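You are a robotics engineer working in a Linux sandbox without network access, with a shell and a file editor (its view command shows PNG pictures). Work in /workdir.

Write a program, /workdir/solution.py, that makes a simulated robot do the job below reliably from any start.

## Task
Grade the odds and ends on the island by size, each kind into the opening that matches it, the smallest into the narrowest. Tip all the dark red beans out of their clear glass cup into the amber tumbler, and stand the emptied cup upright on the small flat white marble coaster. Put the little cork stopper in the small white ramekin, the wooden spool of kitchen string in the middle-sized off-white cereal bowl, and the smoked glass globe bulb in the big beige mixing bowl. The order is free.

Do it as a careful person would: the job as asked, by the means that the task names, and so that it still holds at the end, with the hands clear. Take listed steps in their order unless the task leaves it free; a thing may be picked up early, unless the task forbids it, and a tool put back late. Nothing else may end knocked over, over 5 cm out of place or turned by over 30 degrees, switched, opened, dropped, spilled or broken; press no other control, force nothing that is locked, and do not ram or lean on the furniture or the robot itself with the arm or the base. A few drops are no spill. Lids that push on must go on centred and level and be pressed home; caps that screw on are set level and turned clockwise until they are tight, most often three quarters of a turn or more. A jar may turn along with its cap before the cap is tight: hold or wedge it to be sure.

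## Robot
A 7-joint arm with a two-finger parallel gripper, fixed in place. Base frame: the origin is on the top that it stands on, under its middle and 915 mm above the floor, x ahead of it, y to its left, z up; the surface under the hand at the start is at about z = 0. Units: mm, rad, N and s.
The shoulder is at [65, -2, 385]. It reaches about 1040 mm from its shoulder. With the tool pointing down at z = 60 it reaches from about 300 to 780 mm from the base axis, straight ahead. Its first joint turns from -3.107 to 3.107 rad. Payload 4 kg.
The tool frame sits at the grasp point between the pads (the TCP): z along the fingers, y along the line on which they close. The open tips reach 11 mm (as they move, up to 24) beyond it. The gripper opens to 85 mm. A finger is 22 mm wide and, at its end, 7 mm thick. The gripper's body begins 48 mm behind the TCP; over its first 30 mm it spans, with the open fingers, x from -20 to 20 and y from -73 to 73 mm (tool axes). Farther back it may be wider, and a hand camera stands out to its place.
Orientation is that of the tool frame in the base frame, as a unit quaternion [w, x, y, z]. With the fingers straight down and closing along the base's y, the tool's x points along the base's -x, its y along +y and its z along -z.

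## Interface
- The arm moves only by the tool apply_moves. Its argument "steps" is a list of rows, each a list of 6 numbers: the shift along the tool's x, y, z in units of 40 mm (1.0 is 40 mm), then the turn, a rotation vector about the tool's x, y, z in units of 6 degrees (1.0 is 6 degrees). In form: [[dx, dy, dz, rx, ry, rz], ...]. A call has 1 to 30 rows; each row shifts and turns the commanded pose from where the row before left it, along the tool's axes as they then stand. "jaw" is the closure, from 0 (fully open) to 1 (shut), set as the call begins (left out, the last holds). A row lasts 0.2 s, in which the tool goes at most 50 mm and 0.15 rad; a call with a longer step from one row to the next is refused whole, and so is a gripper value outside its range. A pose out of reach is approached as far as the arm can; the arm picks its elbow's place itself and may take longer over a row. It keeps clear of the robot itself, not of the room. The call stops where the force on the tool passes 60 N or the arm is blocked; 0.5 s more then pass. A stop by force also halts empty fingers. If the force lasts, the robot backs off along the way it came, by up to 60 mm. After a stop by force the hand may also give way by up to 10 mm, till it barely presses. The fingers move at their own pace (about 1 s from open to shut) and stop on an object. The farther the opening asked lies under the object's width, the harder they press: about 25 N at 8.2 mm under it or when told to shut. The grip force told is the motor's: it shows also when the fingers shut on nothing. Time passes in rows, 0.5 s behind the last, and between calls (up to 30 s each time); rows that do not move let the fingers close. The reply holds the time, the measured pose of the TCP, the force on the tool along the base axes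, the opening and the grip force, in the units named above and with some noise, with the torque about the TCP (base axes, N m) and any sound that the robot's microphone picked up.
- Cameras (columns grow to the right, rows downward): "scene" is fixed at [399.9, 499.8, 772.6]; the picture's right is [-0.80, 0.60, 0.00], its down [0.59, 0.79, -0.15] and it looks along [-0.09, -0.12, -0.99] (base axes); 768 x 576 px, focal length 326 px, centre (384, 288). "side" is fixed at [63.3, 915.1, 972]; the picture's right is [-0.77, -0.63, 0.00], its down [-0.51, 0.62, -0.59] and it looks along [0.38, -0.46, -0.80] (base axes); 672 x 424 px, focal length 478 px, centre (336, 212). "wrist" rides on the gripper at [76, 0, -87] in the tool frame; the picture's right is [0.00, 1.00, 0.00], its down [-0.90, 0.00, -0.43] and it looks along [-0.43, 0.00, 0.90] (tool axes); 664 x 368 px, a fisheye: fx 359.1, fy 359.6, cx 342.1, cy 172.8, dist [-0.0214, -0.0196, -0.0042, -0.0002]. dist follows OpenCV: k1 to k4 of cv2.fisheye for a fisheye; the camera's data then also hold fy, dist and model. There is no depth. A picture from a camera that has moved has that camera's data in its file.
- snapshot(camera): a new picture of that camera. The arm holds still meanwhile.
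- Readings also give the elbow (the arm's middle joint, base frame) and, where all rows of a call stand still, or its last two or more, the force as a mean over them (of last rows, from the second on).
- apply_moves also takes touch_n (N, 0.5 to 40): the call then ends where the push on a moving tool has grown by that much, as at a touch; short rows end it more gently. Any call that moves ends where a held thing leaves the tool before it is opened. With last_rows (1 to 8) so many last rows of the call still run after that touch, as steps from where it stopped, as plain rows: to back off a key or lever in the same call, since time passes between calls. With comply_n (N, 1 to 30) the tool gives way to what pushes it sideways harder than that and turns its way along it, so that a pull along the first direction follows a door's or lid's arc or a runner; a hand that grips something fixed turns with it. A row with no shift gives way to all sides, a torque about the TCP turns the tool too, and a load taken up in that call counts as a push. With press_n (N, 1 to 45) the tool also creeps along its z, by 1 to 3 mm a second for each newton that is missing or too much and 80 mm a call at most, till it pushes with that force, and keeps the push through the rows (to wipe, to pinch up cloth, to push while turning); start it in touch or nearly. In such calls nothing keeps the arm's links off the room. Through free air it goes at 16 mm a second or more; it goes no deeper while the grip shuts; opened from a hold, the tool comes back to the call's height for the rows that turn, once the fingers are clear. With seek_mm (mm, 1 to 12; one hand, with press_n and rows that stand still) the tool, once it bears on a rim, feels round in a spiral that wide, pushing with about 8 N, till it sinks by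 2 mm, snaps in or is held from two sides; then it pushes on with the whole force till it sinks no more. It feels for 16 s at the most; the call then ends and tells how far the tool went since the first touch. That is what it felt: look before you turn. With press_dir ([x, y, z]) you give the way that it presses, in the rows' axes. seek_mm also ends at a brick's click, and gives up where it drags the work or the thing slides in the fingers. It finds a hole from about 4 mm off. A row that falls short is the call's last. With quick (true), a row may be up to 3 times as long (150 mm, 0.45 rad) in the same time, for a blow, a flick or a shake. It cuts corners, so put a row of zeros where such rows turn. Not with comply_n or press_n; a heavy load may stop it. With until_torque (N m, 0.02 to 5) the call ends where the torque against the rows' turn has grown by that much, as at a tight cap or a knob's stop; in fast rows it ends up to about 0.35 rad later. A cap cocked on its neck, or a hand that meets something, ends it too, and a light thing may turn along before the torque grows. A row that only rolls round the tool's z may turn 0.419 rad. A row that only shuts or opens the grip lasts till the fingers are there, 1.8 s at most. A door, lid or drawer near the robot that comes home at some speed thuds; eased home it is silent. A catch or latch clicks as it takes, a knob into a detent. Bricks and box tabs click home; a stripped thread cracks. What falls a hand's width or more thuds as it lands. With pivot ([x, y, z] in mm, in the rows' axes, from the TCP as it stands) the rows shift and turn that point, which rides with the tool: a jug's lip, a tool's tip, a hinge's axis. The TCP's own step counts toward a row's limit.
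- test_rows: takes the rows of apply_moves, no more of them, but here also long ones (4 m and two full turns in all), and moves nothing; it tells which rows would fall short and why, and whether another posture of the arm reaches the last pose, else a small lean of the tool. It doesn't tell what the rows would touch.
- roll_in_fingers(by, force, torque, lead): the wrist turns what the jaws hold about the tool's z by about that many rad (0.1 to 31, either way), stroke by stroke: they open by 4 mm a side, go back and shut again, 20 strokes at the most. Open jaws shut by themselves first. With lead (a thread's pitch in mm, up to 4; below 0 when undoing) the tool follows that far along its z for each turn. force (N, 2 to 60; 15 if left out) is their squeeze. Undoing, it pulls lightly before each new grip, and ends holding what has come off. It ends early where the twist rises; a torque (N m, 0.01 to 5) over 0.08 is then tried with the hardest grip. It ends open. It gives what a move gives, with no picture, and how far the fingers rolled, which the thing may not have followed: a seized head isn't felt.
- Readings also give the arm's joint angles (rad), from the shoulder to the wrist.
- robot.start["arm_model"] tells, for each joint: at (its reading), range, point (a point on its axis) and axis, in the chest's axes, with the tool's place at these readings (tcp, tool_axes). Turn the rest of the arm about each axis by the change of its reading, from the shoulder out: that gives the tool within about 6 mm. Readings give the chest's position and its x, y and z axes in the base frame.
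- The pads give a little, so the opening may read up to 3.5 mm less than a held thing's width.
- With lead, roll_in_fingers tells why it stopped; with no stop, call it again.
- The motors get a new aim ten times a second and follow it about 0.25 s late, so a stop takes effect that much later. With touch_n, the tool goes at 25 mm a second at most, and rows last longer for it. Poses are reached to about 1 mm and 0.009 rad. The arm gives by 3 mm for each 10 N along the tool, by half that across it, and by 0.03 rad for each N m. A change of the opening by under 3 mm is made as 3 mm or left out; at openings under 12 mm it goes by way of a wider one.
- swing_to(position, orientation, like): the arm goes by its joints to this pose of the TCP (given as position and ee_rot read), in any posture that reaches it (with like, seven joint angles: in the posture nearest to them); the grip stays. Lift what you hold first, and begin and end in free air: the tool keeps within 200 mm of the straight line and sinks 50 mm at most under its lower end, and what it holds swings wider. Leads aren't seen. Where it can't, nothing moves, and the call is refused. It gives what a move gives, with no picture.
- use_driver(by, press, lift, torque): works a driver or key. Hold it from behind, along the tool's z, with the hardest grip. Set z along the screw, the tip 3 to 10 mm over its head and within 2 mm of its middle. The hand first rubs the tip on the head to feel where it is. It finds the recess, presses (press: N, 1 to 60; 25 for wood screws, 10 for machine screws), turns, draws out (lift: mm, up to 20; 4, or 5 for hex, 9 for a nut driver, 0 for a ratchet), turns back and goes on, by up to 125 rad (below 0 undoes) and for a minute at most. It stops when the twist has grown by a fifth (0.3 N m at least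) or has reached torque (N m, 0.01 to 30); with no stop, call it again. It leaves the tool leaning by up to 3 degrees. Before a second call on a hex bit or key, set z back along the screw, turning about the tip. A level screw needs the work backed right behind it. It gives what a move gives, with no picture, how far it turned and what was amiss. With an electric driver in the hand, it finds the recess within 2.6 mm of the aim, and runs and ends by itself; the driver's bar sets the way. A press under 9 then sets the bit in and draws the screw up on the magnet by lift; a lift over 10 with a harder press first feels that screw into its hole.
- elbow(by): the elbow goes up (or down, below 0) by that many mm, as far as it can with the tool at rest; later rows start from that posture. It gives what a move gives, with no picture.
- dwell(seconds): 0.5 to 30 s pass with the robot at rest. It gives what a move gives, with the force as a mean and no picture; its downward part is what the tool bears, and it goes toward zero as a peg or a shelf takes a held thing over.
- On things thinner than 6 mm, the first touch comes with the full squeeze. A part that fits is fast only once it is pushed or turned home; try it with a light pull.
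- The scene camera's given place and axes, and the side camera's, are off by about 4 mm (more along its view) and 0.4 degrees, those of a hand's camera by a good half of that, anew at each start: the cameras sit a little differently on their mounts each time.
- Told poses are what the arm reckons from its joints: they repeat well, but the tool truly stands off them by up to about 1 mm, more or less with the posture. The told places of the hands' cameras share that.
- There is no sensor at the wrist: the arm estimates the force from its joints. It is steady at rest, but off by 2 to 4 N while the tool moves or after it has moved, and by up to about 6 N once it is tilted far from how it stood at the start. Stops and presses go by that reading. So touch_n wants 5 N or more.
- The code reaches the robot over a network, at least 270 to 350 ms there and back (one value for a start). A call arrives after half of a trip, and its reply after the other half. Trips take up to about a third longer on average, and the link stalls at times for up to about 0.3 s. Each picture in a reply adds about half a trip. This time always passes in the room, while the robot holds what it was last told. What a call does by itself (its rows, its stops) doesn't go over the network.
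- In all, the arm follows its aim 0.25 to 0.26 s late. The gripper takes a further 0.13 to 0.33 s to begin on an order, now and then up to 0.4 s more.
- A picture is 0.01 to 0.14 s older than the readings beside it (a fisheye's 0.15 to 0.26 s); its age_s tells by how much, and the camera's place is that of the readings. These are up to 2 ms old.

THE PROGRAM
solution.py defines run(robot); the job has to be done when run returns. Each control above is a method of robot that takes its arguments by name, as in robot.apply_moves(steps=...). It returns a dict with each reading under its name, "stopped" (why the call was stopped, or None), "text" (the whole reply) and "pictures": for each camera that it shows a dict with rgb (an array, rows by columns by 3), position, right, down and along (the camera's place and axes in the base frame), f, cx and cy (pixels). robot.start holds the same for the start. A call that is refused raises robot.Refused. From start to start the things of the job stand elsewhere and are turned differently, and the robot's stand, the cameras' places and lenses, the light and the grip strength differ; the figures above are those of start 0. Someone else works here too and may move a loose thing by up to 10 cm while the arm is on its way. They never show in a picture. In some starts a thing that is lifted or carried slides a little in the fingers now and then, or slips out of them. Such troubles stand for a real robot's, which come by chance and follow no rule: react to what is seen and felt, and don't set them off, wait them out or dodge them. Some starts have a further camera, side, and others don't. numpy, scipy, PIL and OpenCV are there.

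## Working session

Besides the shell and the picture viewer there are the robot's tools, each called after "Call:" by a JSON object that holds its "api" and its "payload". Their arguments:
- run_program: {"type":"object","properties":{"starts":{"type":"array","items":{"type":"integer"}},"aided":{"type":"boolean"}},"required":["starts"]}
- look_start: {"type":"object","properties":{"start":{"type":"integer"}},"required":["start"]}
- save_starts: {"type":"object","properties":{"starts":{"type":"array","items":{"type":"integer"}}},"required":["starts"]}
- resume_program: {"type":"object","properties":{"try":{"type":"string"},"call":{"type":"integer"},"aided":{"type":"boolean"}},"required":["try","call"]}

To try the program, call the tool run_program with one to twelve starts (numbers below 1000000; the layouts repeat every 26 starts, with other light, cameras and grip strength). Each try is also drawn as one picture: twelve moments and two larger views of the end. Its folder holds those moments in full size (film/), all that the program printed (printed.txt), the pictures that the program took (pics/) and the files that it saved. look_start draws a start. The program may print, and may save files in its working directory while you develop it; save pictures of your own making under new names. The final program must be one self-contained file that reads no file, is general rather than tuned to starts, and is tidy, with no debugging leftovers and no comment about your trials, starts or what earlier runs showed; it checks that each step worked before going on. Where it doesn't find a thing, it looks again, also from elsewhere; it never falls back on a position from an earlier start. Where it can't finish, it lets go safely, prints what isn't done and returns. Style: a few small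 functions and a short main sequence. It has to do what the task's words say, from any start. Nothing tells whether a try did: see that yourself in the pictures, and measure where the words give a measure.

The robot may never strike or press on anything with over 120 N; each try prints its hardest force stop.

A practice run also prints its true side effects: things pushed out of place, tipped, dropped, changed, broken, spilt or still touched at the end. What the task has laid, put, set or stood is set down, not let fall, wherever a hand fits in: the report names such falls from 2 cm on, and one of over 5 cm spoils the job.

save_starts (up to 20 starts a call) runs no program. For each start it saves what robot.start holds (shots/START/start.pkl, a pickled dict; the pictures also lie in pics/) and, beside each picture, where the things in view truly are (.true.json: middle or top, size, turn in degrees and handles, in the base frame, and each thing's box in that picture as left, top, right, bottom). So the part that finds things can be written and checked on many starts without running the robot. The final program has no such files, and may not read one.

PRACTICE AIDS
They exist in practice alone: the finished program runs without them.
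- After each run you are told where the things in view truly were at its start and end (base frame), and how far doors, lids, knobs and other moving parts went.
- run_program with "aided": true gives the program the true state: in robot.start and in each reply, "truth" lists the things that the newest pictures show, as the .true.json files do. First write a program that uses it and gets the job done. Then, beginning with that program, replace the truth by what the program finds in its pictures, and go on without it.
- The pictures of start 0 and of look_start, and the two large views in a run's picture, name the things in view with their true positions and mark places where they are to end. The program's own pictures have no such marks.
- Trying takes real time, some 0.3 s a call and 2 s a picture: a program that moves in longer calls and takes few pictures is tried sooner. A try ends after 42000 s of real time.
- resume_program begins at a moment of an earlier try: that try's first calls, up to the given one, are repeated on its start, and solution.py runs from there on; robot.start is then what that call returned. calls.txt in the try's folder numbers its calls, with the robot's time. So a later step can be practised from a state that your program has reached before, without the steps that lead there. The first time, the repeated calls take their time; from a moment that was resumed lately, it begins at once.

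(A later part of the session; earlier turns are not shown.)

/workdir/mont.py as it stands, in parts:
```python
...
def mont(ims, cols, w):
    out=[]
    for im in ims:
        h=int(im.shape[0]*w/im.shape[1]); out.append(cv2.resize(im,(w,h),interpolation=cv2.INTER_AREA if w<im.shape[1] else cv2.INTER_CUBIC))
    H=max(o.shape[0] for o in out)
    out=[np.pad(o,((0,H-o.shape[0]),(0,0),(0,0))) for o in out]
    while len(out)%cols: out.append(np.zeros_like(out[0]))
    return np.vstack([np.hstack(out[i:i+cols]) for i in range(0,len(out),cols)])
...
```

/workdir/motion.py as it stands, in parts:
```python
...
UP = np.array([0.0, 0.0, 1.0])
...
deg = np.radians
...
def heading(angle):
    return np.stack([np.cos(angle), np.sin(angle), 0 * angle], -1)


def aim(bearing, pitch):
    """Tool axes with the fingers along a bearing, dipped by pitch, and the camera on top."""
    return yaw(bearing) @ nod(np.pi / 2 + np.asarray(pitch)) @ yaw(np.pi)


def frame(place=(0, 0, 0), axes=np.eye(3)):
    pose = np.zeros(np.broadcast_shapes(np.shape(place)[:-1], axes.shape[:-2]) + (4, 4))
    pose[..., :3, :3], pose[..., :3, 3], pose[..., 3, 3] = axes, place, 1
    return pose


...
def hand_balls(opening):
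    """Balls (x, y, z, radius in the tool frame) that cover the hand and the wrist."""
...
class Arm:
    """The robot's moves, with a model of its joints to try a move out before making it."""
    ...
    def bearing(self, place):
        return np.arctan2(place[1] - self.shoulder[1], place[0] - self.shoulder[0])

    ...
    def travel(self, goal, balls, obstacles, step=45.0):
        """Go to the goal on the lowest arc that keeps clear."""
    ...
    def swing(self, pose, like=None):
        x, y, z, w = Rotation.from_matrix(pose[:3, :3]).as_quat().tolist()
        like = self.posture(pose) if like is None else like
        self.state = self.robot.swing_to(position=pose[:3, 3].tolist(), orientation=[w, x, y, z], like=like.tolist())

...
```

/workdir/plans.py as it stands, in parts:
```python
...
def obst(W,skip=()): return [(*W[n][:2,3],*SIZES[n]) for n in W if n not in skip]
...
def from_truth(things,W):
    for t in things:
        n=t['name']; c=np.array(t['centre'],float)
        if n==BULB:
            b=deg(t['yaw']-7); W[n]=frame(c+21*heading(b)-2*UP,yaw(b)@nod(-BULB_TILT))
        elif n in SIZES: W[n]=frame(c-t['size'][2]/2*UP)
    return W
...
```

```bash
cd /workdir; for s in 21 12 20 5; do echo == $s; cut -c1-150 runs/009_start$s/log.txt | grep -v "^pre" | sed 's/None \[\]//; s/\.0,/,/g'; done
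```

```text
== 21
at 17.1 open 80.4 0.0 z 31.3 rel [31. -0. -8.] ([230, 684, 44.0], -31, 21) 
shut 19.7 open 63.6 39.4 z 31.3 rel [32.  1. -8.] ([230, 682, 44.0], -28, 21) 
lift30 21.6 open 63.6 39.3 z 58.5 rel [32.  2. -8.] ([229, 681, 71.0], -28, 21) 
lift 24.3 open 63.6 39.4 z 160.6 rel [32.  2. -8.] ([229, 681, 173.0], -29, 21) 
carry 29.9 open 53.1 37.8 z 159.4 rel [45.  3. -1.] ([241, 672, 167.0], -26, 33) 
touch 36.3 open 50.4 38.7 z 39.6 rel [48.  3. -0.] ([243, 671, 47.0], -26, 32) stopped in row 15: the force on the tool changed by as much as wa
away 40.0 open 80.0 0.0 z 176.9 rel [  5. -23. 126.] ([218, 717, 58.0], -18, 50) 

at 51.5 open 80.0 0.0 z 31.1 rel [30. -2. -8.] ([177, 739, 44.0], -18, 21) 
shut 54.1 open 64.9 39.2 z 32.7 rel [32.  2. -7.] ([178, 735, 44.0], -15, 21) 
lift30 56.0 open 64.9 38.9 z 60.2 rel [32.  1. -6.] ([177, 736, 71.0], -15, 21) 
lift 58.9 open 64.9 39.0 z 162.0 rel [32.  2. -5.] ([178, 735, 172.0], -15, 21) 
carry 64.7 open 64.9 38.7 z 160.5 rel [31.  1. -7.] ([177, 736, 172.0], -15, 22) 
touch 72.2 open 64.9 38.5 z 32.5 rel [31.  1. -7.] ([177, 736, 44.0], -16, 21) stopped in row 21: the force on the tool changed by as much as wa
away 76.1 open 80.0 0.1 z 176.9 rel [ 32.   1. 143.] ([177, 736, 44.0], -15, 21) 

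at 82.4 open 80.0 0.1 z 29.7 rel [30. -1. -9.] ([177, 736, 44.0], -15, 21) 
shut 85.1 open 63.6 38.9 z 30.8 rel [33.  2. -8.] ([178, 733, 44.0], -13, 21) 
lift30 87.2 open 63.6 38.7 z 58.7 rel [32.  2. -9.] ([178, 732, 72.0], -13, 21) 
lift 89.7 open 63.6 39.1 z 160.1 rel [32.  1. -8.] ([178, 733, 173.0], -14, 21) 
carry 96.4 open 63.6 39.0 z 159.9 rel [32.  2. -7.] ([178, 733, 172.0], -13, 21) 
touch 103.8 open 63.2 37.7 z 30.9 rel [33.  2. -8.] ([178, 732, 44.0], -13, 21) stopped in row 19: the force on the tool changed by as much as w
away 107.5 open 80.0 0.0 z 177.2 rel [ 33.   2. 141.] ([178, 733, 44.0], -13, 21) 

at 117.8 open 50.0 0.0 z 34.4 rel [-2. -1. 17.] ([677, 393, 17.0], 129, 0) 
shut 120.2 open 23.9 39.5 z 33.9 rel [-1. -0. 17.] ([677, 393, 17.0], 129, 0) 
lift30 122.2 open 23.9 40.1 z 63.8 rel [-1.  0. 17.] ([677, 393, 47.0], 129, 0) 
lift 124.7 open 23.9 39.7 z 164.5 rel [-1.  0. 18.] ([677, 394, 147.0], 128, 0) 
carry 130.1 open 23.9 39.6 z 162.9 rel [-1.  0. 17.] ([677, 393, 146.0], 129, 1) 
touch 137.6 open 23.9 39.7 z 33.9 rel [-1.  0. 17.] ([677, 393, 17.0], 129, 0) stopped in row 21: the force on the tool changed by as much as wa
away 141.5 open 50.4 0.1 z 181.4 rel [ -2.  -1. 167.] ([677, 393, 17.0], 128, 0) 

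at 147.2 open 50.4 0.0 z 33.4 rel [-1. -1. 17.] ([677, 393, 17.0], 128, 0) 
shut 149.5 open 23.9 39.9 z 34.3 rel [-1. -0. 17.] ([677, 393, 17.0], 129, 1) 
lift30 151.5 open 23.9 0.4 z 62.9 rel [-1.  1. 16.] ([677, 393, 47.0], 129, 1) 
lift 154.0 open 23.9 40.3 z 164.6 rel [-2. -0. 17.] ([677, 392, 148.0], 129, 1) 
carry 159.5 open 23.9 40.3 z 164.0 rel [ 1. -1. 14.] ([677, 395, 150.0], 128, 3) 
touch 167.2 open 23.9 39.9 z 31.8 rel [ 1.  0. 14.] ([678, 395, 18.0], 128, 4) stopped in row 21: the force on the tool changed by as much as wa
away 171.2 open 50.0 0.0 z 181.5 rel [ -0.  -1. 167.] ([676, 394, 17.0], 127, 0) 

== 12
at 16.1 open 80.5 0.1 z 29.1 rel [ 30.  -1. -10.] ([273, 662, 44.0], -31, 21) 
shut 18.8 open 64.0 35.6 z 29.4 rel [ 31.   3. -10.] ([271, 658, 44.0], -29, 21) 
lift30 20.9 open 64.0 35.3 z 60.8 rel [32.  3. -9.] ([272, 658, 74.0], -29, 22) 
lift 23.4 open 64.0 35.7 z 159.2 rel [ 31.   2. -10.] ([271, 658, 173.0], -29, 22) 
carry 28.8 open 58.8 33.8 z 159.5 rel [37.  3. -4.] ([277, 655, 169.0], -25, 33) 
touch 35.2 open 58.8 34.2 z 38.7 rel [38.  3. -3.] ([278, 655, 47.0], -25, 33) stopped in row 14: the force on the tool changed by as much as wa
away 39.0 open 80.5 0.0 z 176.3 rel [ 42.  62. 143.] ([246, 604, 35.0], -8, 141) 

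at 52.5 open 80.5 0.1 z 23.9 rel [28.  1. -5.] ([221, 590, 30.0], 39, 133) 
shut 55.2 open 68.2 33.7 z 22.2 rel [29.  3. -7.] ([222, 590, 30.0], 40, 133) 
lift30 57.1 open 68.2 34.0 z 40.6 rel [29.  4. -6.] ([224, 583, 47.0], 41, 134) 
lift 59.7 open 68.2 32.6 z 146.2 rel [30.  3. -6.] ([223, 587, 153.0], 41, 134) 
carry 65.1 open 68.2 33.2 z 145.0 rel [29.  3. -7.] ([224, 587, 153.0], 41, 133) 
touch 71.6 open 68.2 33.5 z 22.7 rel [29.  4. -7.] ([223, 588, 30.0], 41, 133) stopped in row 15: the force on the tool changed by as much as wa
away 75.2 open 80.1 0.0 z 166.0 rel [ 31.   4. 136.] ([224, 587, 30.0], 40, 133) 

at 81.7 open 80.1 0.1 z 23.1 rel [28. -1. -6.] ([224, 589, 30.0], 40, 133) 
shut 84.7 open 67.9 33.0 z 21.5 rel [30.  4. -8.] ([227, 588, 30.0], 43, 133) 
lift30 86.6 open 67.9 33.5 z 41.2 rel [30.  3. -8.] ([227, 582, 49.0], 43, 134) 
lift 89.1 open 67.9 33.4 z 146.3 rel [30.  3. -7.] ([227, 585, 154.0], 43, 133) 
carry 94.5 open 67.9 33.5 z 145.1 rel [30.  3. -8.] ([227, 586, 154.0], 43, 133) 
touch 101.2 open 67.5 33.2 z 22.3 rel [30.  3. -7.] ([227, 586, 30.0], 43, 133) stopped in row 16: the force on the tool changed by as much as w
away 104.8 open 80.5 0.1 z 166.1 rel [ 31.   4. 137.] ([227, 585, 30.0], 43, 133) 

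at 114.2 open 50.4 0.0 z 33.0 rel [ 1. -0. 16.] ([617, 438, 17.0], -44, 0) 
shut 116.4 open 24.1 35.9 z 32.9 rel [ 1. -0. 16.] ([617, 438, 17.0], -44, 0) 
lift30 118.6 open 24.1 36.0 z 64.7 rel [ 0. -1. 16.] ([617, 439, 49.0], -44, 0) 
lift 120.9 open 24.1 35.4 z 163.8 rel [ 2. -0. 16.] ([618, 439, 148.0], -44, 0) 
carry 126.6 open 24.1 35.3 z 164.2 rel [ 0.  0. 16.] ([617, 438, 148.0], -44, 1) 
touch 134.4 open 24.1 35.7 z 32.9 rel [ 1. -0. 16.] ([619, 439, 17.0], -44, 1) stopped in row 21: the force on the tool changed by as much as wa
away 138.6 open 50.0 0.1 z 184.7 rel [  2.  -0. 168.] ([618, 439, 17.0], -44, 0) 

at 144.8 open 50.0 0.0 z 35.1 rel [ 0.  0. 18.] ([618, 439, 17.0], -44, 0) 
shut 147.1 open 24.1 35.6 z 35.8 rel [-0. -0. 19.] ([618, 440, 17.0], -44, 1) 
lift30 149.1 open 24.1 35.8 z 62.9 rel [-1.  0. 19.] ([617, 438, 44.0], -44, 1) 
lift 151.8 open 24.1 35.8 z 163.8 rel [-1.  1. 18.] ([617, 438, 146.0], -44, 1) 
carry 157.6 open 24.1 35.2 z 164.3 rel [-1. -1. 18.] ([618, 439, 146.0], -44, 1) 
touch 164.7 open 24.1 35.5 z 35.9 rel [-1. -0. 19.] ([618, 438, 17.0], -44, 1) stopped in row 18: the force on the tool changed by as much as wa
away 168.5 open 50.4 0.0 z 184.1 rel [ -1.   2. 167.] ([618, 438, 17.0], -44, 0) 

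== 20
at 16.7 open 80.3 0.0 z 32.5 rel [ 28.  -3. -10.] ([322, 616, 44.0], -39, 21) 
shut 19.5 open 65.7 23.4 z 33.5 rel [ 30.   1. -10.] ([321, 612, 44.0], -39, 21) 
lift30 22.5 open 59.5 22.8 z 62.4 rel [33.  2. 16.] ([328, 615, 47.0], -35, 28) 
lift 24.7 open 8.1 1.2 z 126.7 rel [-41.  28.  76.] ([267, 655, 45.0], -23, 22) stopped in row 4: the held thing left the tool; the commanded po
away 28.7 open 80.0 0.0 z 177.8 rel [-44.   4. 136.] ([262, 658, 44.0], -23, 21) 

at 34.9 open 80.0 0.0 z 30.3 rel [31. -1. -9.] ([262, 658, 44.0], -23, 21) 
shut 37.4 open 62.8 23.8 z 30.6 rel [33.  2. -9.] ([262, 654, 44.0], -20, 21) 
lift30 39.3 open 62.8 23.9 z 59.3 rel [33.  3. -8.] ([262, 654, 72.0], -20, 21) 
lift 41.8 open 62.8 23.3 z 159.9 rel [33.  3. -8.] ([262, 654, 173.0], -20, 21) 
carry 47.3 open 58.8 23.1 z 159.3 rel [36.  3. -6.] ([265, 652, 170.0], -19, 27) 
touch 54.6 open 58.8 22.0 z 32.1 rel [36.  3. -6.] ([264, 652, 44.0], -19, 26) stopped in row 20: the force on the tool changed by as much as wa
away 58.4 open 80.9 0.0 z 176.8 rel [ 36.  -1. 141.] ([266, 656, 44.0], -18, 21) 

at 64.4 open 80.9 0.0 z 29.8 rel [31. -1. -9.] ([266, 656, 44.0], -18, 21) 
shut 66.9 open 63.6 24.2 z 31.2 rel [32.  2. -8.] ([266, 653, 44.0], -16, 21) 
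lift30 68.8 open 63.6 24.0 z 59.1 rel [31.  3. -7.] ([266, 652, 71.0], -16, 21) 
lift 71.2 open 63.6 23.7 z 160.9 rel [32.  2. -8.] ([266, 653, 173.0], -16, 21) 
carry 76.7 open 61.2 23.4 z 158.8 rel [33.  3. -6.] ([268, 651, 170.0], -15, 24) 
touch 83.7 open 60.8 23.1 z 33.0 rel [34.  3. -6.] ([267, 653, 44.0], -15, 24) stopped in row 19: the force on the tool changed by as much as wa
away 87.6 open 80.9 0.0 z 177.6 rel [ 34.   0. 142.] ([268, 654, 44.0], -14, 21) 

at 96.4 open 49.7 0.0 z 33.0 rel [-0.  1. 16.] ([370, 491, 17.0], 84, 0) 
shut 98.9 open 24.1 23.6 z 33.8 rel [ 0.  0. 17.] ([370, 492, 17.0], 84, 2) 
lift30 101.0 open 24.1 23.6 z 63.6 rel [ 0. -0. 17.] ([371, 492, 47.0], 83, 1) 
lift 103.6 open 24.1 24.0 z 164.5 rel [ 0. -1. 17.] ([370, 493, 148.0], 83, 1) 
carry 108.9 open 24.1 23.7 z 163.4 rel [ 0.  0. 17.] ([371, 492, 147.0], 84, 1) 
touch 116.2 open 24.1 23.2 z 33.6 rel [-0.  0. 17.] ([371, 491, 17.0], 83, 1) stopped in row 20: the force on the tool changed by as much as was
away 119.9 open 50.4 0.1 z 181.9 rel [ -1.   1. 167.] ([371, 491, 17.0], 83, 0) 

at 125.5 open 50.4 0.0 z 33.1 rel [ 0.  0. 16.] ([371, 491, 17.0], 83, 0) 
shut 127.9 open 24.1 23.6 z 33.9 rel [-0.  0. 17.] ([371, 491, 17.0], 83, 1) 
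lift30 129.8 open 24.1 23.6 z 63.7 rel [ 1. -0. 17.] ([372, 492, 47.0], 83, 0) 
lift 132.2 open 24.1 24.2 z 164.1 rel [ 1. -1. 17.] ([371, 493, 147.0], 83, 0) 
carry 137.7 open 23.7 23.8 z 163.2 rel [ 0.  0. 13.] ([371, 492, 150.0], 84, 1) 
touch 145.7 open 23.7 23.4 z 28.6 rel [ 1.  1. 12.] ([373, 492, 17.0], 84, 3) stopped in row 23: the force on the tool changed by as much as was
away 149.4 open 50.4 0.1 z 181.9 rel [  1.   1. 168.] ([374, 492, 17.0], 84, 0) 

== 5
at 17.1 open 80.3 0.1 z 29.9 rel [31. -1. -9.] ([339, 623, 44.0], -40, 21) 
shut 20.1 open 62.0 41.2 z 30.2 rel [33.  3. -9.] ([338, 619, 44.0], -38, 22) 
lift30 22.7 open 58.0 44.1 z 59.5 rel [37.  3. -6.] ([341, 615, 71.0], -35, 29) 
lift 25.3 open 58.0 43.9 z 159.7 rel [37.  3. -6.] ([341, 615, 171.0], -35, 29) 
carry 31.0 open 53.6 43.7 z 159.4 rel [42.  4. -5.] ([344, 611, 170.0], -35, 31) 
touch 38.9 open 53.6 43.0 z 28.8 rel [ 43.   3. -10.] ([344, 611, 45.0], -37, 28) stopped in row 22: the force on the tool changed by as much as
away 42.9 open 80.0 0.0 z 177.2 rel [ 43.  -2. 143.] ([348, 614, 44.0], -34, 21) 

at 49.0 open 80.3 0.0 z 30.3 rel [30. -2. -9.] ([348, 614, 44.0], -34, 21) 
shut 51.8 open 63.2 42.0 z 30.3 rel [31.  3. -9.] ([346, 609, 44.0], -32, 22) 
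lift30 54.4 open 58.3 43.0 z 59.9 rel [37.  4. -6.] ([350, 606, 71.0], -31, 29) 
lift 57.0 open 58.3 43.1 z 159.1 rel [36.  3. -6.] ([350, 608, 171.0], -31, 29) 
carry 62.6 open 54.9 44.2 z 159.6 rel [41.  3. -6.] ([353, 604, 171.0], -30, 31) 
touch 70.4 open 54.2 43.1 z 28.3 rel [ 41.   4. -11.] ([352, 604, 45.0], -31, 28) stopped in row 21: the force on the tool changed by as much as
away 74.7 open 80.0 0.0 z 177.4 rel [ 40.  -1. 143.] ([356, 608, 44.0], -29, 21) 

at 80.9 open 80.3 0.0 z 29.3 rel [ 30.  -2. -10.] ([356, 608, 44.0], -29, 21) 
shut 83.6 open 63.2 43.2 z 30.1 rel [32.  2. -9.] ([355, 604, 44.0], -27, 21) 
lift30 86.1 open 57.4 43.4 z 60.1 rel [41.  3.  0.] ([364, 599, 66.0], -22, 36) 
lift 88.6 open 57.4 43.0 z 159.7 rel [41.  3. -0.] ([364, 599, 166.0], -22, 36) 
carry 94.2 open 57.4 43.2 z 160.0 rel [40.  3.  0.] ([364, 599, 166.0], -22, 36) 
touch 100.7 open 57.4 41.3 z 40.0 rel [40.  3. -2.] ([363, 600, 48.0], -23, 33) stopped in row 14: the force on the tool changed by as much as w
away 104.7 open 80.3 0.1 z 176.1 rel [ -8.  58. 134.] ([290, 581, 36.0], 1, 124) 

at 112.6 open 50.8 0.0 z 33.4 rel [ 0. -0. 16.] ([513, 295, 17.0], -32, 0) 
shut 115.0 open 23.9 44.7 z 33.9 rel [-0. -0. 17.] ([512, 295, 17.0], -32, 0) 
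lift30 117.3 open 23.9 44.9 z 63.7 rel [-1. -0. 17.] ([512, 295, 47.0], -32, 0) 
lift 120.0 open 23.9 45.0 z 164.4 rel [ 0. -1. 17.] ([513, 295, 147.0], -32, 0) 
carry 125.4 open 23.9 44.6 z 162.7 rel [ 0. -0. 13.] ([513, 296, 150.0], -32, 1) 
touch 133.4 open 23.9 44.8 z 30.5 rel [ 0. -0. 13.] ([513, 295, 17.0], -31, 1) stopped in row 22: the force on the tool changed by as much as wa
away 137.6 open 49.9 0.1 z 185.0 rel [ -0.   1. 168.] ([513, 294, 17.0], -31, 0) 

at 143.5 open 49.9 0.0 z 33.5 rel [-1. -0. 16.] ([513, 294, 17.0], -31, 0) 
shut 146.1 open 23.9 44.9 z 34.2 rel [-1. -0. 17.] ([513, 294, 17.0], -32, 0) 
lift30 148.1 open 23.9 45.0 z 64.0 rel [-0. -1. 17.] ([512, 295, 47.0], -32, 0) 
lift 150.7 open 23.9 44.8 z 164.0 rel [-1. -0. 17.] ([512, 294, 147.0], -32, 0) 
carry 156.3 open 23.9 44.2 z 163.7 rel [-1. -1. 14.] ([512, 294, 150.0], -31, 2) 
touch 164.2 open 23.9 44.5 z 30.9 rel [-0. -1. 14.] ([511, 294, 17.0], -31, 2) stopped in row 22: the force on the tool changed by as much as wa
away 168.4 open 49.9 0.1 z 184.9 rel [ -2.  -1. 168.] ([510, 295, 17.0], -31, 0) 
```

```bash
cd /workdir; cat > solution.py <<'E'
import sys,os,pickle,time
sys.path.insert(0,'/workdir')
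from plans import *
def run(robot):
    sys.stdout=open('log.txt','w',buffering=1)
    W=from_truth(robot.start['truth'],{})
    arm=Arm(robot); shots=[('start',c,dict(pictures={c:p},truth=robot.start['truth'],arm={k:v for k,v in robot.start.items() if k not in('pictures','truth')})) for c,p in robot.start['pictures'].items()]
    def shot(tag,c='wrist'):
        r=robot.snapshot(camera=c); r['arm']=arm.state; shots.append((tag,c,r))
    b=np.mean([arm.bearing(W[n][:3,3]) for n in W if 'block' not in n])
    poses=[frame(arm.shoulder*[1,1,0]+r*heading(b+db)+z*UP,aim(b+db,deg(p))) for db,r,z,p in
       [(d,450,370,70) for d in (.6,.2,-.2,-.6)]+[(d,650,330,50) for d in (-.45,-.15,.15,.45)]]
    arm.swing(poses[0]); shot('survey')
    for p in poses[1:]:
        arm.travel(p,hand_balls(85),obst(W)); shot('survey')
    for c in robot.start['pictures']:
        if c!='wrist': shot('survey',c)
    pickle.dump(shots,open('shots.pkl','wb'))
E
python3 - <<'E'
import pickle,json,glob,numpy as np
for s in range(0,40):
    d=pickle.load(open(f'/workdir/shots/{s}/start.pkl','rb')); T={}
    for f in glob.glob(f'/workdir/shots/{s}/pics/*.true.json'):
        for t in json.load(open(f))['things']: T[t['name']]=t
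    bs=[np.degrees(np.arctan2(t['centre'][1],t['centre'][0]-60)) for n,t in T.items() if n.split()[-1] not in('block','strip','plate','towel')]
    c=d['pictures']['scene']; p=np.array(c['position']); a=np.array(c['along']); h=p-a*p[2]/a[2]
    st=d['position']
    print(s,len(bs),int(min(bs)),int(np.mean(bs)),int(max(bs)),'scene',int(np.degrees(np.arctan2(h[1],h[0]-60))),int(np.hypot(h[0]-60,h[1])),'hand',int(np.degrees(np.arctan2(st[1],st[0]-60))),np.round(st),list(d['pictures']))
E
```

```text
0 9 8 37 72 scene 56 485 hand 74 [164. 387. 373.] ['scene', 'wrist', 'side']
1 9 -6 30 59 scene 48 395 hand 64 [245. 389. 396.] ['scene', 'wrist', 'side']
2 9 3 29 62 scene 27 580 hand 43 [405. 330. 410.] ['scene', 'wrist', 'side']
3 9 -6 35 70 scene 16 392 hand -7 [506. -57. 410.] ['scene', 'wrist', 'side']
4 9 0 34 64 scene 28 525 hand 26 [386. 164. 445.] ['scene', 'wrist', 'side']
5 9 1 31 65 scene 37 862 hand 9 [538.  80. 377.] ['scene', 'wrist', 'side']
6 9 -64 -26 12 scene -67 185 hand -71 [ 170. -336.  467.] ['scene', 'wrist', 'side']
7 9 -53 -21 13 scene -21 597 hand -23 [ 430. -157.  374.] ['scene', 'wrist', 'side']
8 9 -47 -18 16 scene -46 535 hand -8 [536. -72. 400.] ['scene', 'wrist', 'side']
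9 9 20 50 76 scene 45 601 hand 38 [449. 307. 379.] ['scene', 'wrist', 'side']
10 9 -11 22 58 scene 23 806 hand 39 [383. 264. 470.] ['scene', 'wrist', 'side']
11 9 -51 -12 24 scene -20 578 hand 9 [455.  67. 407.] ['scene', 'wrist', 'side']
12 9 9 42 72 scene 29 468 hand 49 [308. 291. 454.] ['scene', 'wrist', 'side']
13 9 3 32 64 scene 54 469 hand 58 [275. 352. 405.] ['scene', 'wrist', 'side']
14 9 -57 -20 17 scene -2 407 hand -4 [434. -28. 460.] ['scene', 'wrist', 'side']
15 9 -1 35 70 scene 40 575 hand 61 [262. 378. 398.] ['scene', 'wrist', 'side']
16 9 0 37 68 scene 57 314 hand 70 [204. 412. 441.] ['scene', 'wrist', 'side']
17 9 10 35 69 scene 51 456 hand 56 [291. 355. 411.] ['scene', 'wrist', 'side']
18 9 8 40 67 scene 30 509 hand 22 [511. 185. 425.] ['scene', 'wrist', 'side']
19 9 5 29 63 scene 40 528 hand 37 [387. 248. 453.] ['scene', 'wrist', 'side']
20 9 6 37 66 scene 16 310 hand 13 [450.  95. 457.] ['scene', 'wrist', 'side']
21 9 18 43 76 scene 21 534 hand 3 [480.  27. 457.] ['scene', 'wrist', 'side']
22 9 9 37 65 scene 20 596 hand -2 [375. -14. 462.] ['scene', 'wrist', 'side']
23 9 19 37 68 scene 26 330 hand 80 [119. 356. 463.] ['scene', 'wrist', 'side']
24 9 8 35 68 scene 34 509 hand 55 [298. 350. 438.] ['scene', 'wrist', 'side']
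25 9 -59 -18 14 scene -5 441 hand -61 [ 224. -302.  466.] ['scene', 'wrist', 'side']
26 9 8 37 72 scene 20 497 hand -1 [376.  -6. 473.] ['scene', 'wrist', 'side']
27 9 -6 30 59 scene 43 503 hand 70 [204. 412. 438.] ['scene', 'wrist', 'side']
28 9 3 29 62 scene 31 374 hand 32 [473. 267. 398.] ['scene', 'wrist', 'side']
29 9 -6 35 70 scene 14 441 hand 0 [508.   2. 425.] ['scene', 'wrist', 'side']
30 9 0 34 64 scene 39 344 hand 85 [ 91. 365. 445.] ['scene', 'wrist', 'side']
31 9 1 31 65 scene 45 311 hand 14 [450.  97. 373.] ['scene', 'wrist', 'side']
32 9 -64 -26 12 scene -81 458 hand -55 [ 302. -352.  435.] ['scene', 'wrist', 'side']
33 9 -53 -21 13 scene 1 451 hand -4 [452. -34. 382.] ['scene', 'wrist', 'side']
34 9 -47 -18 16 scene -36 699 hand -51 [ 267. -264.  472.] ['scene', 'wrist', 'side']
35 9 20 50 76 scene 82 421 hand 89 [ 66. 371. 442.] ['scene', 'wrist', 'side']
36 9 -11 22 58 scene 25 191 hand -3 [376. -21. 460.] ['scene', 'wrist', 'side']
37 9 -51 -12 24 scene -4 646 hand -41 [ 369. -274.  481.] ['scene', 'wrist', 'side']
38 9 9 42 72 scene 27 510 hand 18 [520. 157. 405.] ['scene', 'wrist', 'side']
39 9 3 32 64 scene 48 867 hand 44 [418. 347. 409.] ['scene', 'wrist', 'side']
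```

Call:
{"api": "run_program", "payload": {"starts": [40,41,42,43,44,45,46,47,48,49,50,51], "aided": true}}

```text
start 40: the program ran to its end; ended at 30 s after 18 calls; force stops 0; side effects: none; picture: runs/010_start40/film.png
truly, at the start (base frame, mm): bean cup middle [728.0, 18.0, 50.0], turned -18.0 degrees; amber tumbler middle [435.0, -289.0, 50.0], turned 13.0 degrees; marble coaster middle [868.0, -384.0, 4.0], turned 113.0 degrees; cork stopper middle [501.0, -230.0, 17.0], turned -92.0 degrees; ramekin middle [533.0, -416.0, 20.0], turned -107.0 degrees; kitchen string spool middle [434.0, 66.0, 30.0], turned 94.0 degrees; cereal bowl middle [313.0, -397.0, 30.0], turned 85.0 degrees; smoked globe bulb middle [560.0, 157.0, 44.0], turned -79.0 degrees; mixing bowl middle [339.0, -111.0, 45.0], turned -89.0 degrees
truly, at the end (base frame, mm): bean cup middle [728.0, 18.0, 50.0], turned -18.0 degrees; amber tumbler middle [435.0, -289.0, 50.0], turned 13.0 degrees; marble coaster middle [868.0, -384.0, 4.0], turned 113.0 degrees; cork stopper middle [501.0, -230.0, 17.0], turned -92.0 degrees; ramekin middle [533.0, -416.0, 20.0], turned -107.0 degrees; kitchen string spool middle [434.0, 66.0, 30.0], turned 94.0 degrees; cereal bowl middle [313.0, -397.0, 30.0], turned 85.0 degrees; smoked globe bulb middle [560.0, 157.0, 44.0], turned -79.0 degrees; mixing bowl middle [339.0, -111.0, 45.0], turned -89.0 degrees

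start 41: the program ran to its end; ended at 27 s after 18 calls; force stops 0; side effects: none; picture: runs/010_start41/film.png
truly, at the start (base frame, mm): bean cup middle [704.0, 454.0, 50.0], turned -148.0 degrees; amber tumbler middle [625.0, 324.0, 50.0], turned 53.0 degrees; marble coaster middle [748.0, 257.0, 4.0], turned -162.0 degrees; cork stopper middle [579.0, 422.0, 17.0], turned 59.0 degrees; ramekin middle [489.0, 173.0, 20.0], turned 43.0 degrees; kitchen string spool middle [366.0, 474.0, 30.0], turned 111.0 degrees; cereal bowl middle [462.0, -9.0, 30.0], turned -112.0 degrees; smoked globe bulb middle [276.0, 619.0, 44.0], turned -31.0 degrees; mixing bowl middle [323.0, 275.0, 45.0], turned -41.0 degrees; slotted wooden block middle [90.0, 319.0, 85.0], turned -41.0 degrees
truly, at the end (base frame, mm): bean cup middle [704.0, 454.0, 50.0], turned -148.0 degrees; amber tumbler middle [625.0, 324.0, 50.0], turned 53.0 degrees; marble coaster middle [748.0, 257.0, 4.0], turned -162.0 degrees; cork stopper middle [579.0, 422.0, 17.0], turned 59.0 degrees; ramekin middle [489.0, 173.0, 20.0], turned 43.0 degrees; kitchen string spool middle [366.0, 474.0, 30.0], turned 111.0 degrees; cereal bowl middle [462.0, -9.0, 30.0], turned -112.0 degrees; smoked globe bulb middle [276.0, 619.0, 44.0], turned -31.0 degrees; mixing bowl middle [323.0, 275.0, 45.0], turned -41.0 degrees

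start 42: the program ran to its end; ended at 26 s after 18 calls; force stops 0; side effects: none; picture: runs/010_start42/film.png
truly, at the start (base frame, mm): bean cup middle [622.0, 412.0, 50.0], turned 127.0 degrees; amber tumbler middle [723.0, 230.0, 50.0], turned 113.0 degrees; marble coaster middle [722.0, 484.0, 4.0], turned -33.0 degrees; cork stopper middle [479.0, 397.0, 17.0], turned 103.0 degrees; ramekin middle [519.0, 214.0, 20.0], turned -138.0 degrees; kitchen string spool middle [339.0, 467.0, 30.0], turned 56.0 degrees; cereal bowl middle [391.0, -2.0, 30.0], turned -48.0 degrees; smoked globe bulb middle [296.0, 610.0, 44.0], turned -38.0 degrees; mixing bowl middle [300.0, 262.0, 45.0], turned -48.0 degrees
truly, at the end (base frame, mm): bean cup middle [622.0, 412.0, 50.0], turned 127.0 degrees; amber tumbler middle [723.0, 230.0, 50.0], turned 113.0 degrees; marble coaster middle [722.0, 484.0, 4.0], turned -33.0 degrees; cork stopper middle [479.0, 397.0, 17.0], turned 103.0 degrees; ramekin middle [519.0, 214.0, 20.0], turned -138.0 degrees; kitchen string spool middle [339.0, 467.0, 30.0], turned 56.0 degrees; cereal bowl middle [391.0, -2.0, 30.0], turned -48.0 degrees; smoked globe bulb middle [296.0, 610.0, 44.0], turned -38.0 degrees; mixing bowl middle [300.0, 262.0, 45.0], turned -48.0 degrees

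start 43: the program ran to its end; ended at 29 s after 18 calls; force stops 0; side effects: none; picture: runs/010_start43/film.png
truly, at the start (base frame, mm): bean cup middle [783.0, 577.0, 50.0], turned -178.0 degrees; amber tumbler middle [863.0, 368.0, 50.0], turned -63.0 degrees; marble coaster middle [710.0, 423.0, 4.0], turned -126.0 degrees; cork stopper middle [584.0, 341.0, 17.0], turned 41.0 degrees; ramekin middle [706.0, 240.0, 20.0], turned 67.0 degrees; kitchen string spool middle [568.0, 488.0, 30.0], turned 14.0 degrees; cereal bowl middle [518.0, 82.0, 30.0], turned 3.0 degrees; smoked globe bulb middle [286.0, 614.0, 44.0], turned -29.0 degrees; mixing bowl middle [346.0, 271.0, 45.0], turned -39.0 degrees
truly, at the end (base frame, mm): bean cup middle [783.0, 577.0, 50.0], turned -178.0 degrees; amber tumbler middle [863.0, 368.0, 50.0], turned -63.0 degrees; marble coaster middle [710.0, 423.0, 4.0], turned -126.0 degrees; cork stopper middle [584.0, 341.0, 17.0], turned 41.0 degrees; ramekin middle [706.0, 240.0, 20.0], turned 67.0 degrees; kitchen string spool middle [568.0, 488.0, 30.0], turned 14.0 degrees; cereal bowl middle [518.0, 82.0, 30.0], turned 3.0 degrees; smoked globe bulb middle [286.0, 614.0, 44.0], turned -29.0 degrees; mixing bowl middle [346.0, 271.0, 45.0], turned -39.0 degrees

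start 44: the program ran to its end; ended at 27 s after 18 calls; force stops 0; side effects: none; picture: runs/010_start44/film.png
truly, at the start (base frame, mm): bean cup middle [674.0, 637.0, 50.0], turned -98.0 degrees; amber tumbler middle [865.0, 359.0, 50.0], turned 37.0 degrees; marble coaster middle [781.0, 536.0, 4.0], turned 53.0 degrees; cork stopper middle [646.0, 420.0, 17.0], turned -59.0 degrees; ramekin middle [567.0, 465.0, 20.0], turned 132.0 degrees; kitchen string spool middle [464.0, 729.0, 30.0], turned -40.0 degrees; cereal bowl middle [510.0, 64.0, 30.0], turned -14.0 degrees; smoked globe bulb middle [334.0, 668.0, 44.0], turned -36.0 degrees; mixing bowl middle [377.0, 292.0, 45.0], turned 44.0 degrees; slotted wooden block middle [126.0, 383.0, 85.0], turned -45.0 degrees
truly, at the end (base frame, mm): bean cup middle [674.0, 637.0, 50.0], turned -98.0 degrees; amber tumbler middle [865.0, 359.0, 50.0], turned 37.0 degrees; marble coaster middle [781.0, 536.0, 4.0], turned 53.0 degrees; cork stopper middle [646.0, 420.0, 17.0], turned -59.0 degrees; ramekin middle [567.0, 465.0, 20.0], turned 132.0 degrees; kitchen string spool middle [464.0, 729.0, 30.0], turned -40.0 degrees; cereal bowl middle [510.0, 64.0, 30.0], turned -14.0 degrees; smoked globe bulb middle [334.0, 668.0, 44.0], turned -36.0 degrees; mixing bowl middle [377.0, 292.0, 45.0], turned 44.0 degrees; slotted wooden block middle [126.0, 383.0, 85.0], turned -45.0 degrees

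start 45: the program ran to its end; ended at 28 s after 18 calls; force stops 0; side effects: none; picture: runs/010_start45/film.png
truly, at the start (base frame, mm): bean cup middle [571.0, 291.0, 50.0], turned -126.0 degrees; amber tumbler middle [792.0, 171.0, 50.0], turned -138.0 degrees; marble coaster middle [878.0, 465.0, 4.0], turned -78.0 degrees; cork stopper middle [770.0, 236.0, 17.0], turned 144.0 degrees; ramekin middle [642.0, 129.0, 20.0], turned 160.0 degrees; kitchen string spool middle [466.0, 480.0, 30.0], turned -9.0 degrees; cereal bowl middle [464.0, 38.0, 30.0], turned -38.0 degrees; smoked globe bulb middle [358.0, 590.0, 44.0], turned -41.0 degrees; mixing bowl middle [349.0, 243.0, 45.0], turned -50.0 degrees; slotted wooden block middle [126.0, 325.0, 85.0], turned -50.0 degrees
truly, at the end (base frame, mm): bean cup middle [571.0, 291.0, 50.0], turned -126.0 degrees; amber tumbler middle [792.0, 171.0, 50.0], turned -138.0 degrees; marble coaster middle [878.0, 465.0, 4.0], turned -78.0 degrees; cork stopper middle [770.0, 236.0, 17.0], turned 144.0 degrees; ramekin middle [642.0, 129.0, 20.0], turned 160.0 degrees; kitchen string spool middle [466.0, 480.0, 30.0], turned -9.0 degrees; cereal bowl middle [464.0, 38.0, 30.0], turned -38.0 degrees; smoked globe bulb middle [358.0, 590.0, 44.0], turned -41.0 degrees; mixing bowl middle [349.0, 243.0, 45.0], turned -50.0 degrees

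start 46: the program ran to its end; ended at 28 s after 18 calls; force stops 0; side effects: none; picture: runs/010_start46/film.png
truly, at the start (base frame, mm): bean cup middle [654.0, 470.0, 50.0], turned -77.0 degrees; amber tumbler middle [758.0, 384.0, 50.0], turned 140.0 degrees; marble coaster middle [825.0, 491.0, 4.0], turned 48.0 degrees; cork stopper middle [370.0, 491.0, 17.0], turned 84.0 degrees; ramekin middle [649.0, 135.0, 20.0], turned -54.0 degrees; kitchen string spool middle [558.0, 619.0, 30.0], turned 76.0 degrees; cereal bowl middle [496.0, 49.0, 30.0], turned 164.0 degrees; smoked globe bulb middle [322.0, 616.0, 44.0], turned -39.0 degrees; mixing bowl middle [341.0, 247.0, 45.0], turned 37.0 degrees
truly, at the end (base frame, mm): bean cup middle [654.0, 470.0, 50.0], turned -77.0 degrees; amber tumbler middle [758.0, 384.0, 50.0], turned 140.0 degrees; marble coaster middle [825.0, 491.0, 4.0], turned 48.0 degrees; cork stopper middle [370.0, 491.0, 17.0], turned 84.0 degrees; ramekin middle [649.0, 135.0, 20.0], turned -54.0 degrees; kitchen string spool middle [558.0, 619.0, 30.0], turned 76.0 degrees; cereal bowl middle [496.0, 49.0, 30.0], turned 164.0 degrees; smoked globe bulb middle [322.0, 616.0, 44.0], turned -39.0 degrees; mixing bowl middle [341.0, 247.0, 45.0], turned 37.0 degrees; slotted wooden block middle [96.0, 346.0, 85.0], turned -49.0 degrees

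start 47: the program ran to its end; ended at 27 s after 18 calls; force stops 0; side effects: none; picture: runs/010_start47/film.png
truly, at the start (base frame, mm): bean cup middle [637.0, 785.0, 50.0], turned 43.0 degrees; amber tumbler middle [599.0, 353.0, 50.0], turned -35.0 degrees; marble coaster middle [567.0, 661.0, 4.0], turned 79.0 degrees; cork stopper middle [677.0, 393.0, 17.0], turned 129.0 degrees; ramekin middle [558.0, 240.0, 20.0], turned -39.0 degrees; kitchen string spool middle [474.0, 455.0, 30.0], turned -24.0 degrees; cereal bowl middle [437.0, 124.0, 30.0], turned -121.0 degrees; smoked globe bulb middle [230.0, 684.0, 44.0], turned -31.0 degrees; mixing bowl middle [310.0, 312.0, 45.0], turned 42.0 degrees
truly, at the end (base frame, mm): bean cup middle [637.0, 785.0, 50.0], turned 43.0 degrees; amber tumbler middle [599.0, 353.0, 50.0], turned -35.0 degrees; marble coaster middle [567.0, 661.0, 4.0], turned 79.0 degrees; cork stopper middle [677.0, 393.0, 17.0], turned 129.0 degrees; ramekin middle [558.0, 240.0, 20.0], turned -39.0 degrees; kitchen string spool middle [474.0, 455.0, 30.0], turned -24.0 degrees; cereal bowl middle [437.0, 124.0, 30.0], turned -121.0 degrees; smoked globe bulb middle [230.0, 684.0, 44.0], turned -31.0 degrees; mixing bowl middle [310.0, 312.0, 45.0], turned 42.0 degrees; slotted wooden block middle [47.0, 383.0, 85.0], turned -41.0 degrees

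start 48: the program ran to its end; ended at 28 s after 18 calls; force stops 0; side effects: none; picture: runs/010_start48/film.png
truly, at the start (base frame, mm): bean cup middle [662.0, 708.0, 50.0], turned 140.0 degrees; amber tumbler middle [825.0, 523.0, 50.0], turned 51.0 degrees; marble coaster middle [909.0, 403.0, 4.0], turned 5.0 degrees; cork stopper middle [642.0, 530.0, 17.0], turned 114.0 degrees; ramekin middle [625.0, 222.0, 20.0], turned 4.0 degrees; kitchen string spool middle [435.0, 524.0, 30.0], turned 178.0 degrees; cereal bowl middle [539.0, 78.0, 30.0], turned 141.0 degrees; smoked globe bulb middle [355.0, 649.0, 44.0], turned -38.0 degrees; mixing bowl middle [329.0, 210.0, 45.0], turned -122.0 degrees
truly, at the end (base frame, mm): bean cup middle [662.0, 708.0, 50.0], turned 140.0 degrees; amber tumbler middle [825.0, 523.0, 50.0], turned 51.0 degrees; marble coaster middle [909.0, 403.0, 4.0], turned 5.0 degrees; cork stopper middle [642.0, 530.0, 17.0], turned 114.0 degrees; ramekin middle [625.0, 222.0, 20.0], turned 4.0 degrees; kitchen string spool middle [435.0, 524.0, 30.0], turned 178.0 degrees; cereal bowl middle [539.0, 78.0, 30.0], turned 141.0 degrees; smoked globe bulb middle [355.0, 649.0, 44.0], turned -38.0 degrees; mixing bowl middle [329.0, 210.0, 45.0], turned -122.0 degrees; slotted wooden block middle [136.0, 373.0, 85.0], turned -48.0 degrees

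start 49: the program ran to its end; ended at 28 s after 18 calls; force stops 0; side effects: none; picture: runs/010_start49/film.png
truly, at the start (base frame, mm): bean cup middle [501.0, 388.0, 50.0], turned 110.0 degrees; amber tumbler middle [823.0, 320.0, 50.0], turned 58.0 degrees; marble coaster middle [662.0, 464.0, 4.0], turned -44.0 degrees; cork stopper middle [501.0, 245.0, 17.0], turned -40.0 degrees; ramekin middle [623.0, 198.0, 20.0], turned 12.0 degrees; kitchen string spool middle [492.0, 650.0, 30.0], turned -18.0 degrees; cereal bowl middle [451.0, 135.0, 30.0], turned -39.0 degrees; smoked globe bulb middle [321.0, 651.0, 44.0], turned -37.0 degrees; mixing bowl middle [334.0, 304.0, 45.0], turned -47.0 degrees
truly, at the end (base frame, mm): bean cup middle [501.0, 388.0, 50.0], turned 110.0 degrees; amber tumbler middle [823.0, 320.0, 50.0], turned 58.0 degrees; marble coaster middle [662.0, 464.0, 4.0], turned -44.0 degrees; cork stopper middle [501.0, 245.0, 17.0], turned -40.0 degrees; ramekin middle [623.0, 198.0, 20.0], turned 12.0 degrees; kitchen string spool middle [492.0, 650.0, 30.0], turned -18.0 degrees; cereal bowl middle [451.0, 135.0, 30.0], turned -39.0 degrees; smoked globe bulb middle [321.0, 651.0, 44.0], turned -37.0 degrees; mixing bowl middle [334.0, 304.0, 45.0], turned -47.0 degrees; slotted wooden block middle [106.0, 371.0, 85.0], turned -47.0 degrees

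start 50: the program ran to its end; ended at 27 s after 18 calls; force stops 0; side effects: none; picture: runs/010_start50/film.png
truly, at the start (base frame, mm): bean cup middle [731.0, 603.0, 50.0], turned 154.0 degrees; amber tumbler middle [638.0, 532.0, 50.0], turned -77.0 degrees; marble coaster middle [854.0, 365.0, 4.0], turned -101.0 degrees; cork stopper middle [610.0, 433.0, 17.0], turned 6.0 degrees; ramekin middle [564.0, 161.0, 20.0], turned 154.0 degrees; kitchen string spool middle [547.0, 344.0, 30.0], turned 153.0 degrees; cereal bowl middle [467.0, 59.0, 30.0], turned 46.0 degrees; smoked globe bulb middle [292.0, 602.0, 44.0], turned -33.0 degrees; mixing bowl middle [325.0, 256.0, 45.0], turned -43.0 degrees
truly, at the end (base frame, mm): bean cup middle [731.0, 603.0, 50.0], turned 154.0 degrees; amber tumbler middle [638.0, 532.0, 50.0], turned -77.0 degrees; marble coaster middle [854.0, 365.0, 4.0], turned -101.0 degrees; cork stopper middle [610.0, 433.0, 17.0], turned 6.0 degrees; ramekin middle [564.0, 161.0, 20.0], turned 154.0 degrees; kitchen string spool middle [547.0, 344.0, 30.0], turned 153.0 degrees; cereal bowl middle [467.0, 59.0, 30.0], turned 46.0 degrees; smoked globe bulb middle [292.0, 602.0, 44.0], turned -33.0 degrees; mixing bowl middle [325.0, 256.0, 45.0], turned -43.0 degrees

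start 51: the program ran to its end; ended at 26 s after 18 calls; force stops 0; side effects: none; picture: runs/010_start51/film.png
truly, at the start (base frame, mm): bean cup middle [746.0, -220.0, 50.0], turned 19.0 degrees; amber tumbler middle [709.0, -349.0, 50.0], turned 130.0 degrees; marble coaster middle [879.0, -127.0, 4.0], turned 93.0 degrees; cork stopper middle [629.0, -64.0, 17.0], turned 163.0 degrees; ramekin middle [451.0, -365.0, 20.0], turned -98.0 degrees; kitchen string spool middle [748.0, 15.0, 30.0], turned -42.0 degrees; cereal bowl middle [259.0, -338.0, 30.0], turned -96.0 degrees; smoked globe bulb middle [619.0, 144.0, 44.0], turned -84.0 degrees; mixing bowl middle [373.0, -101.0, 45.0], turned -94.0 degrees
truly, at the end (base frame, mm): bean cup middle [746.0, -220.0, 50.0], turned 19.0 degrees; amber tumbler middle [709.0, -349.0, 50.0], turned 130.0 degrees; marble coaster middle [879.0, -127.0, 4.0], turned 93.0 degrees; cork stopper middle [629.0, -64.0, 17.0], turned 163.0 degrees; ramekin middle [451.0, -365.0, 20.0], turned -98.0 degrees; kitchen string spool middle [748.0, 15.0, 30.0], turned -42.0 degrees; cereal bowl middle [259.0, -338.0, 30.0], turned -96.0 degrees; smoked globe bulb middle [619.0, 144.0, 44.0], turned -84.0 degrees; mixing bowl middle [373.0, -101.0, 45.0], turned -94.0 degrees
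```

```bash
cd /workdir; cat > data.py <<'E'
import pickle,glob,numpy as np,cv2
def load(run):
    S=pickle.load(open(f'runs/{run}/shots.pkl','rb')); T={}
    V=[]
    for tag,c,r in S:
        if tag not in('start','survey'): break
        for t in r.get('truth',[]): T[t['name']]=t
        p=dict(r['pictures'][c]); p['name']=c; p['tag']=tag; V.append(p)
    return V,T
E
python3 - <<'E'
import sys; sys.path.insert(0,'/workdir')
from data import *; from mont import mont
ims=[]
for s in (41,44,48):
    V,T=load(f'010_start{s}'); W=[v for v in V if v['name']=='wrist']
    ims+=[W[i]['rgb'][...,::-1] for i in (2,4,7)]
cv2.imwrite('v/a.png',mont(ims,3,664))
E
```

```text
(no output)
```

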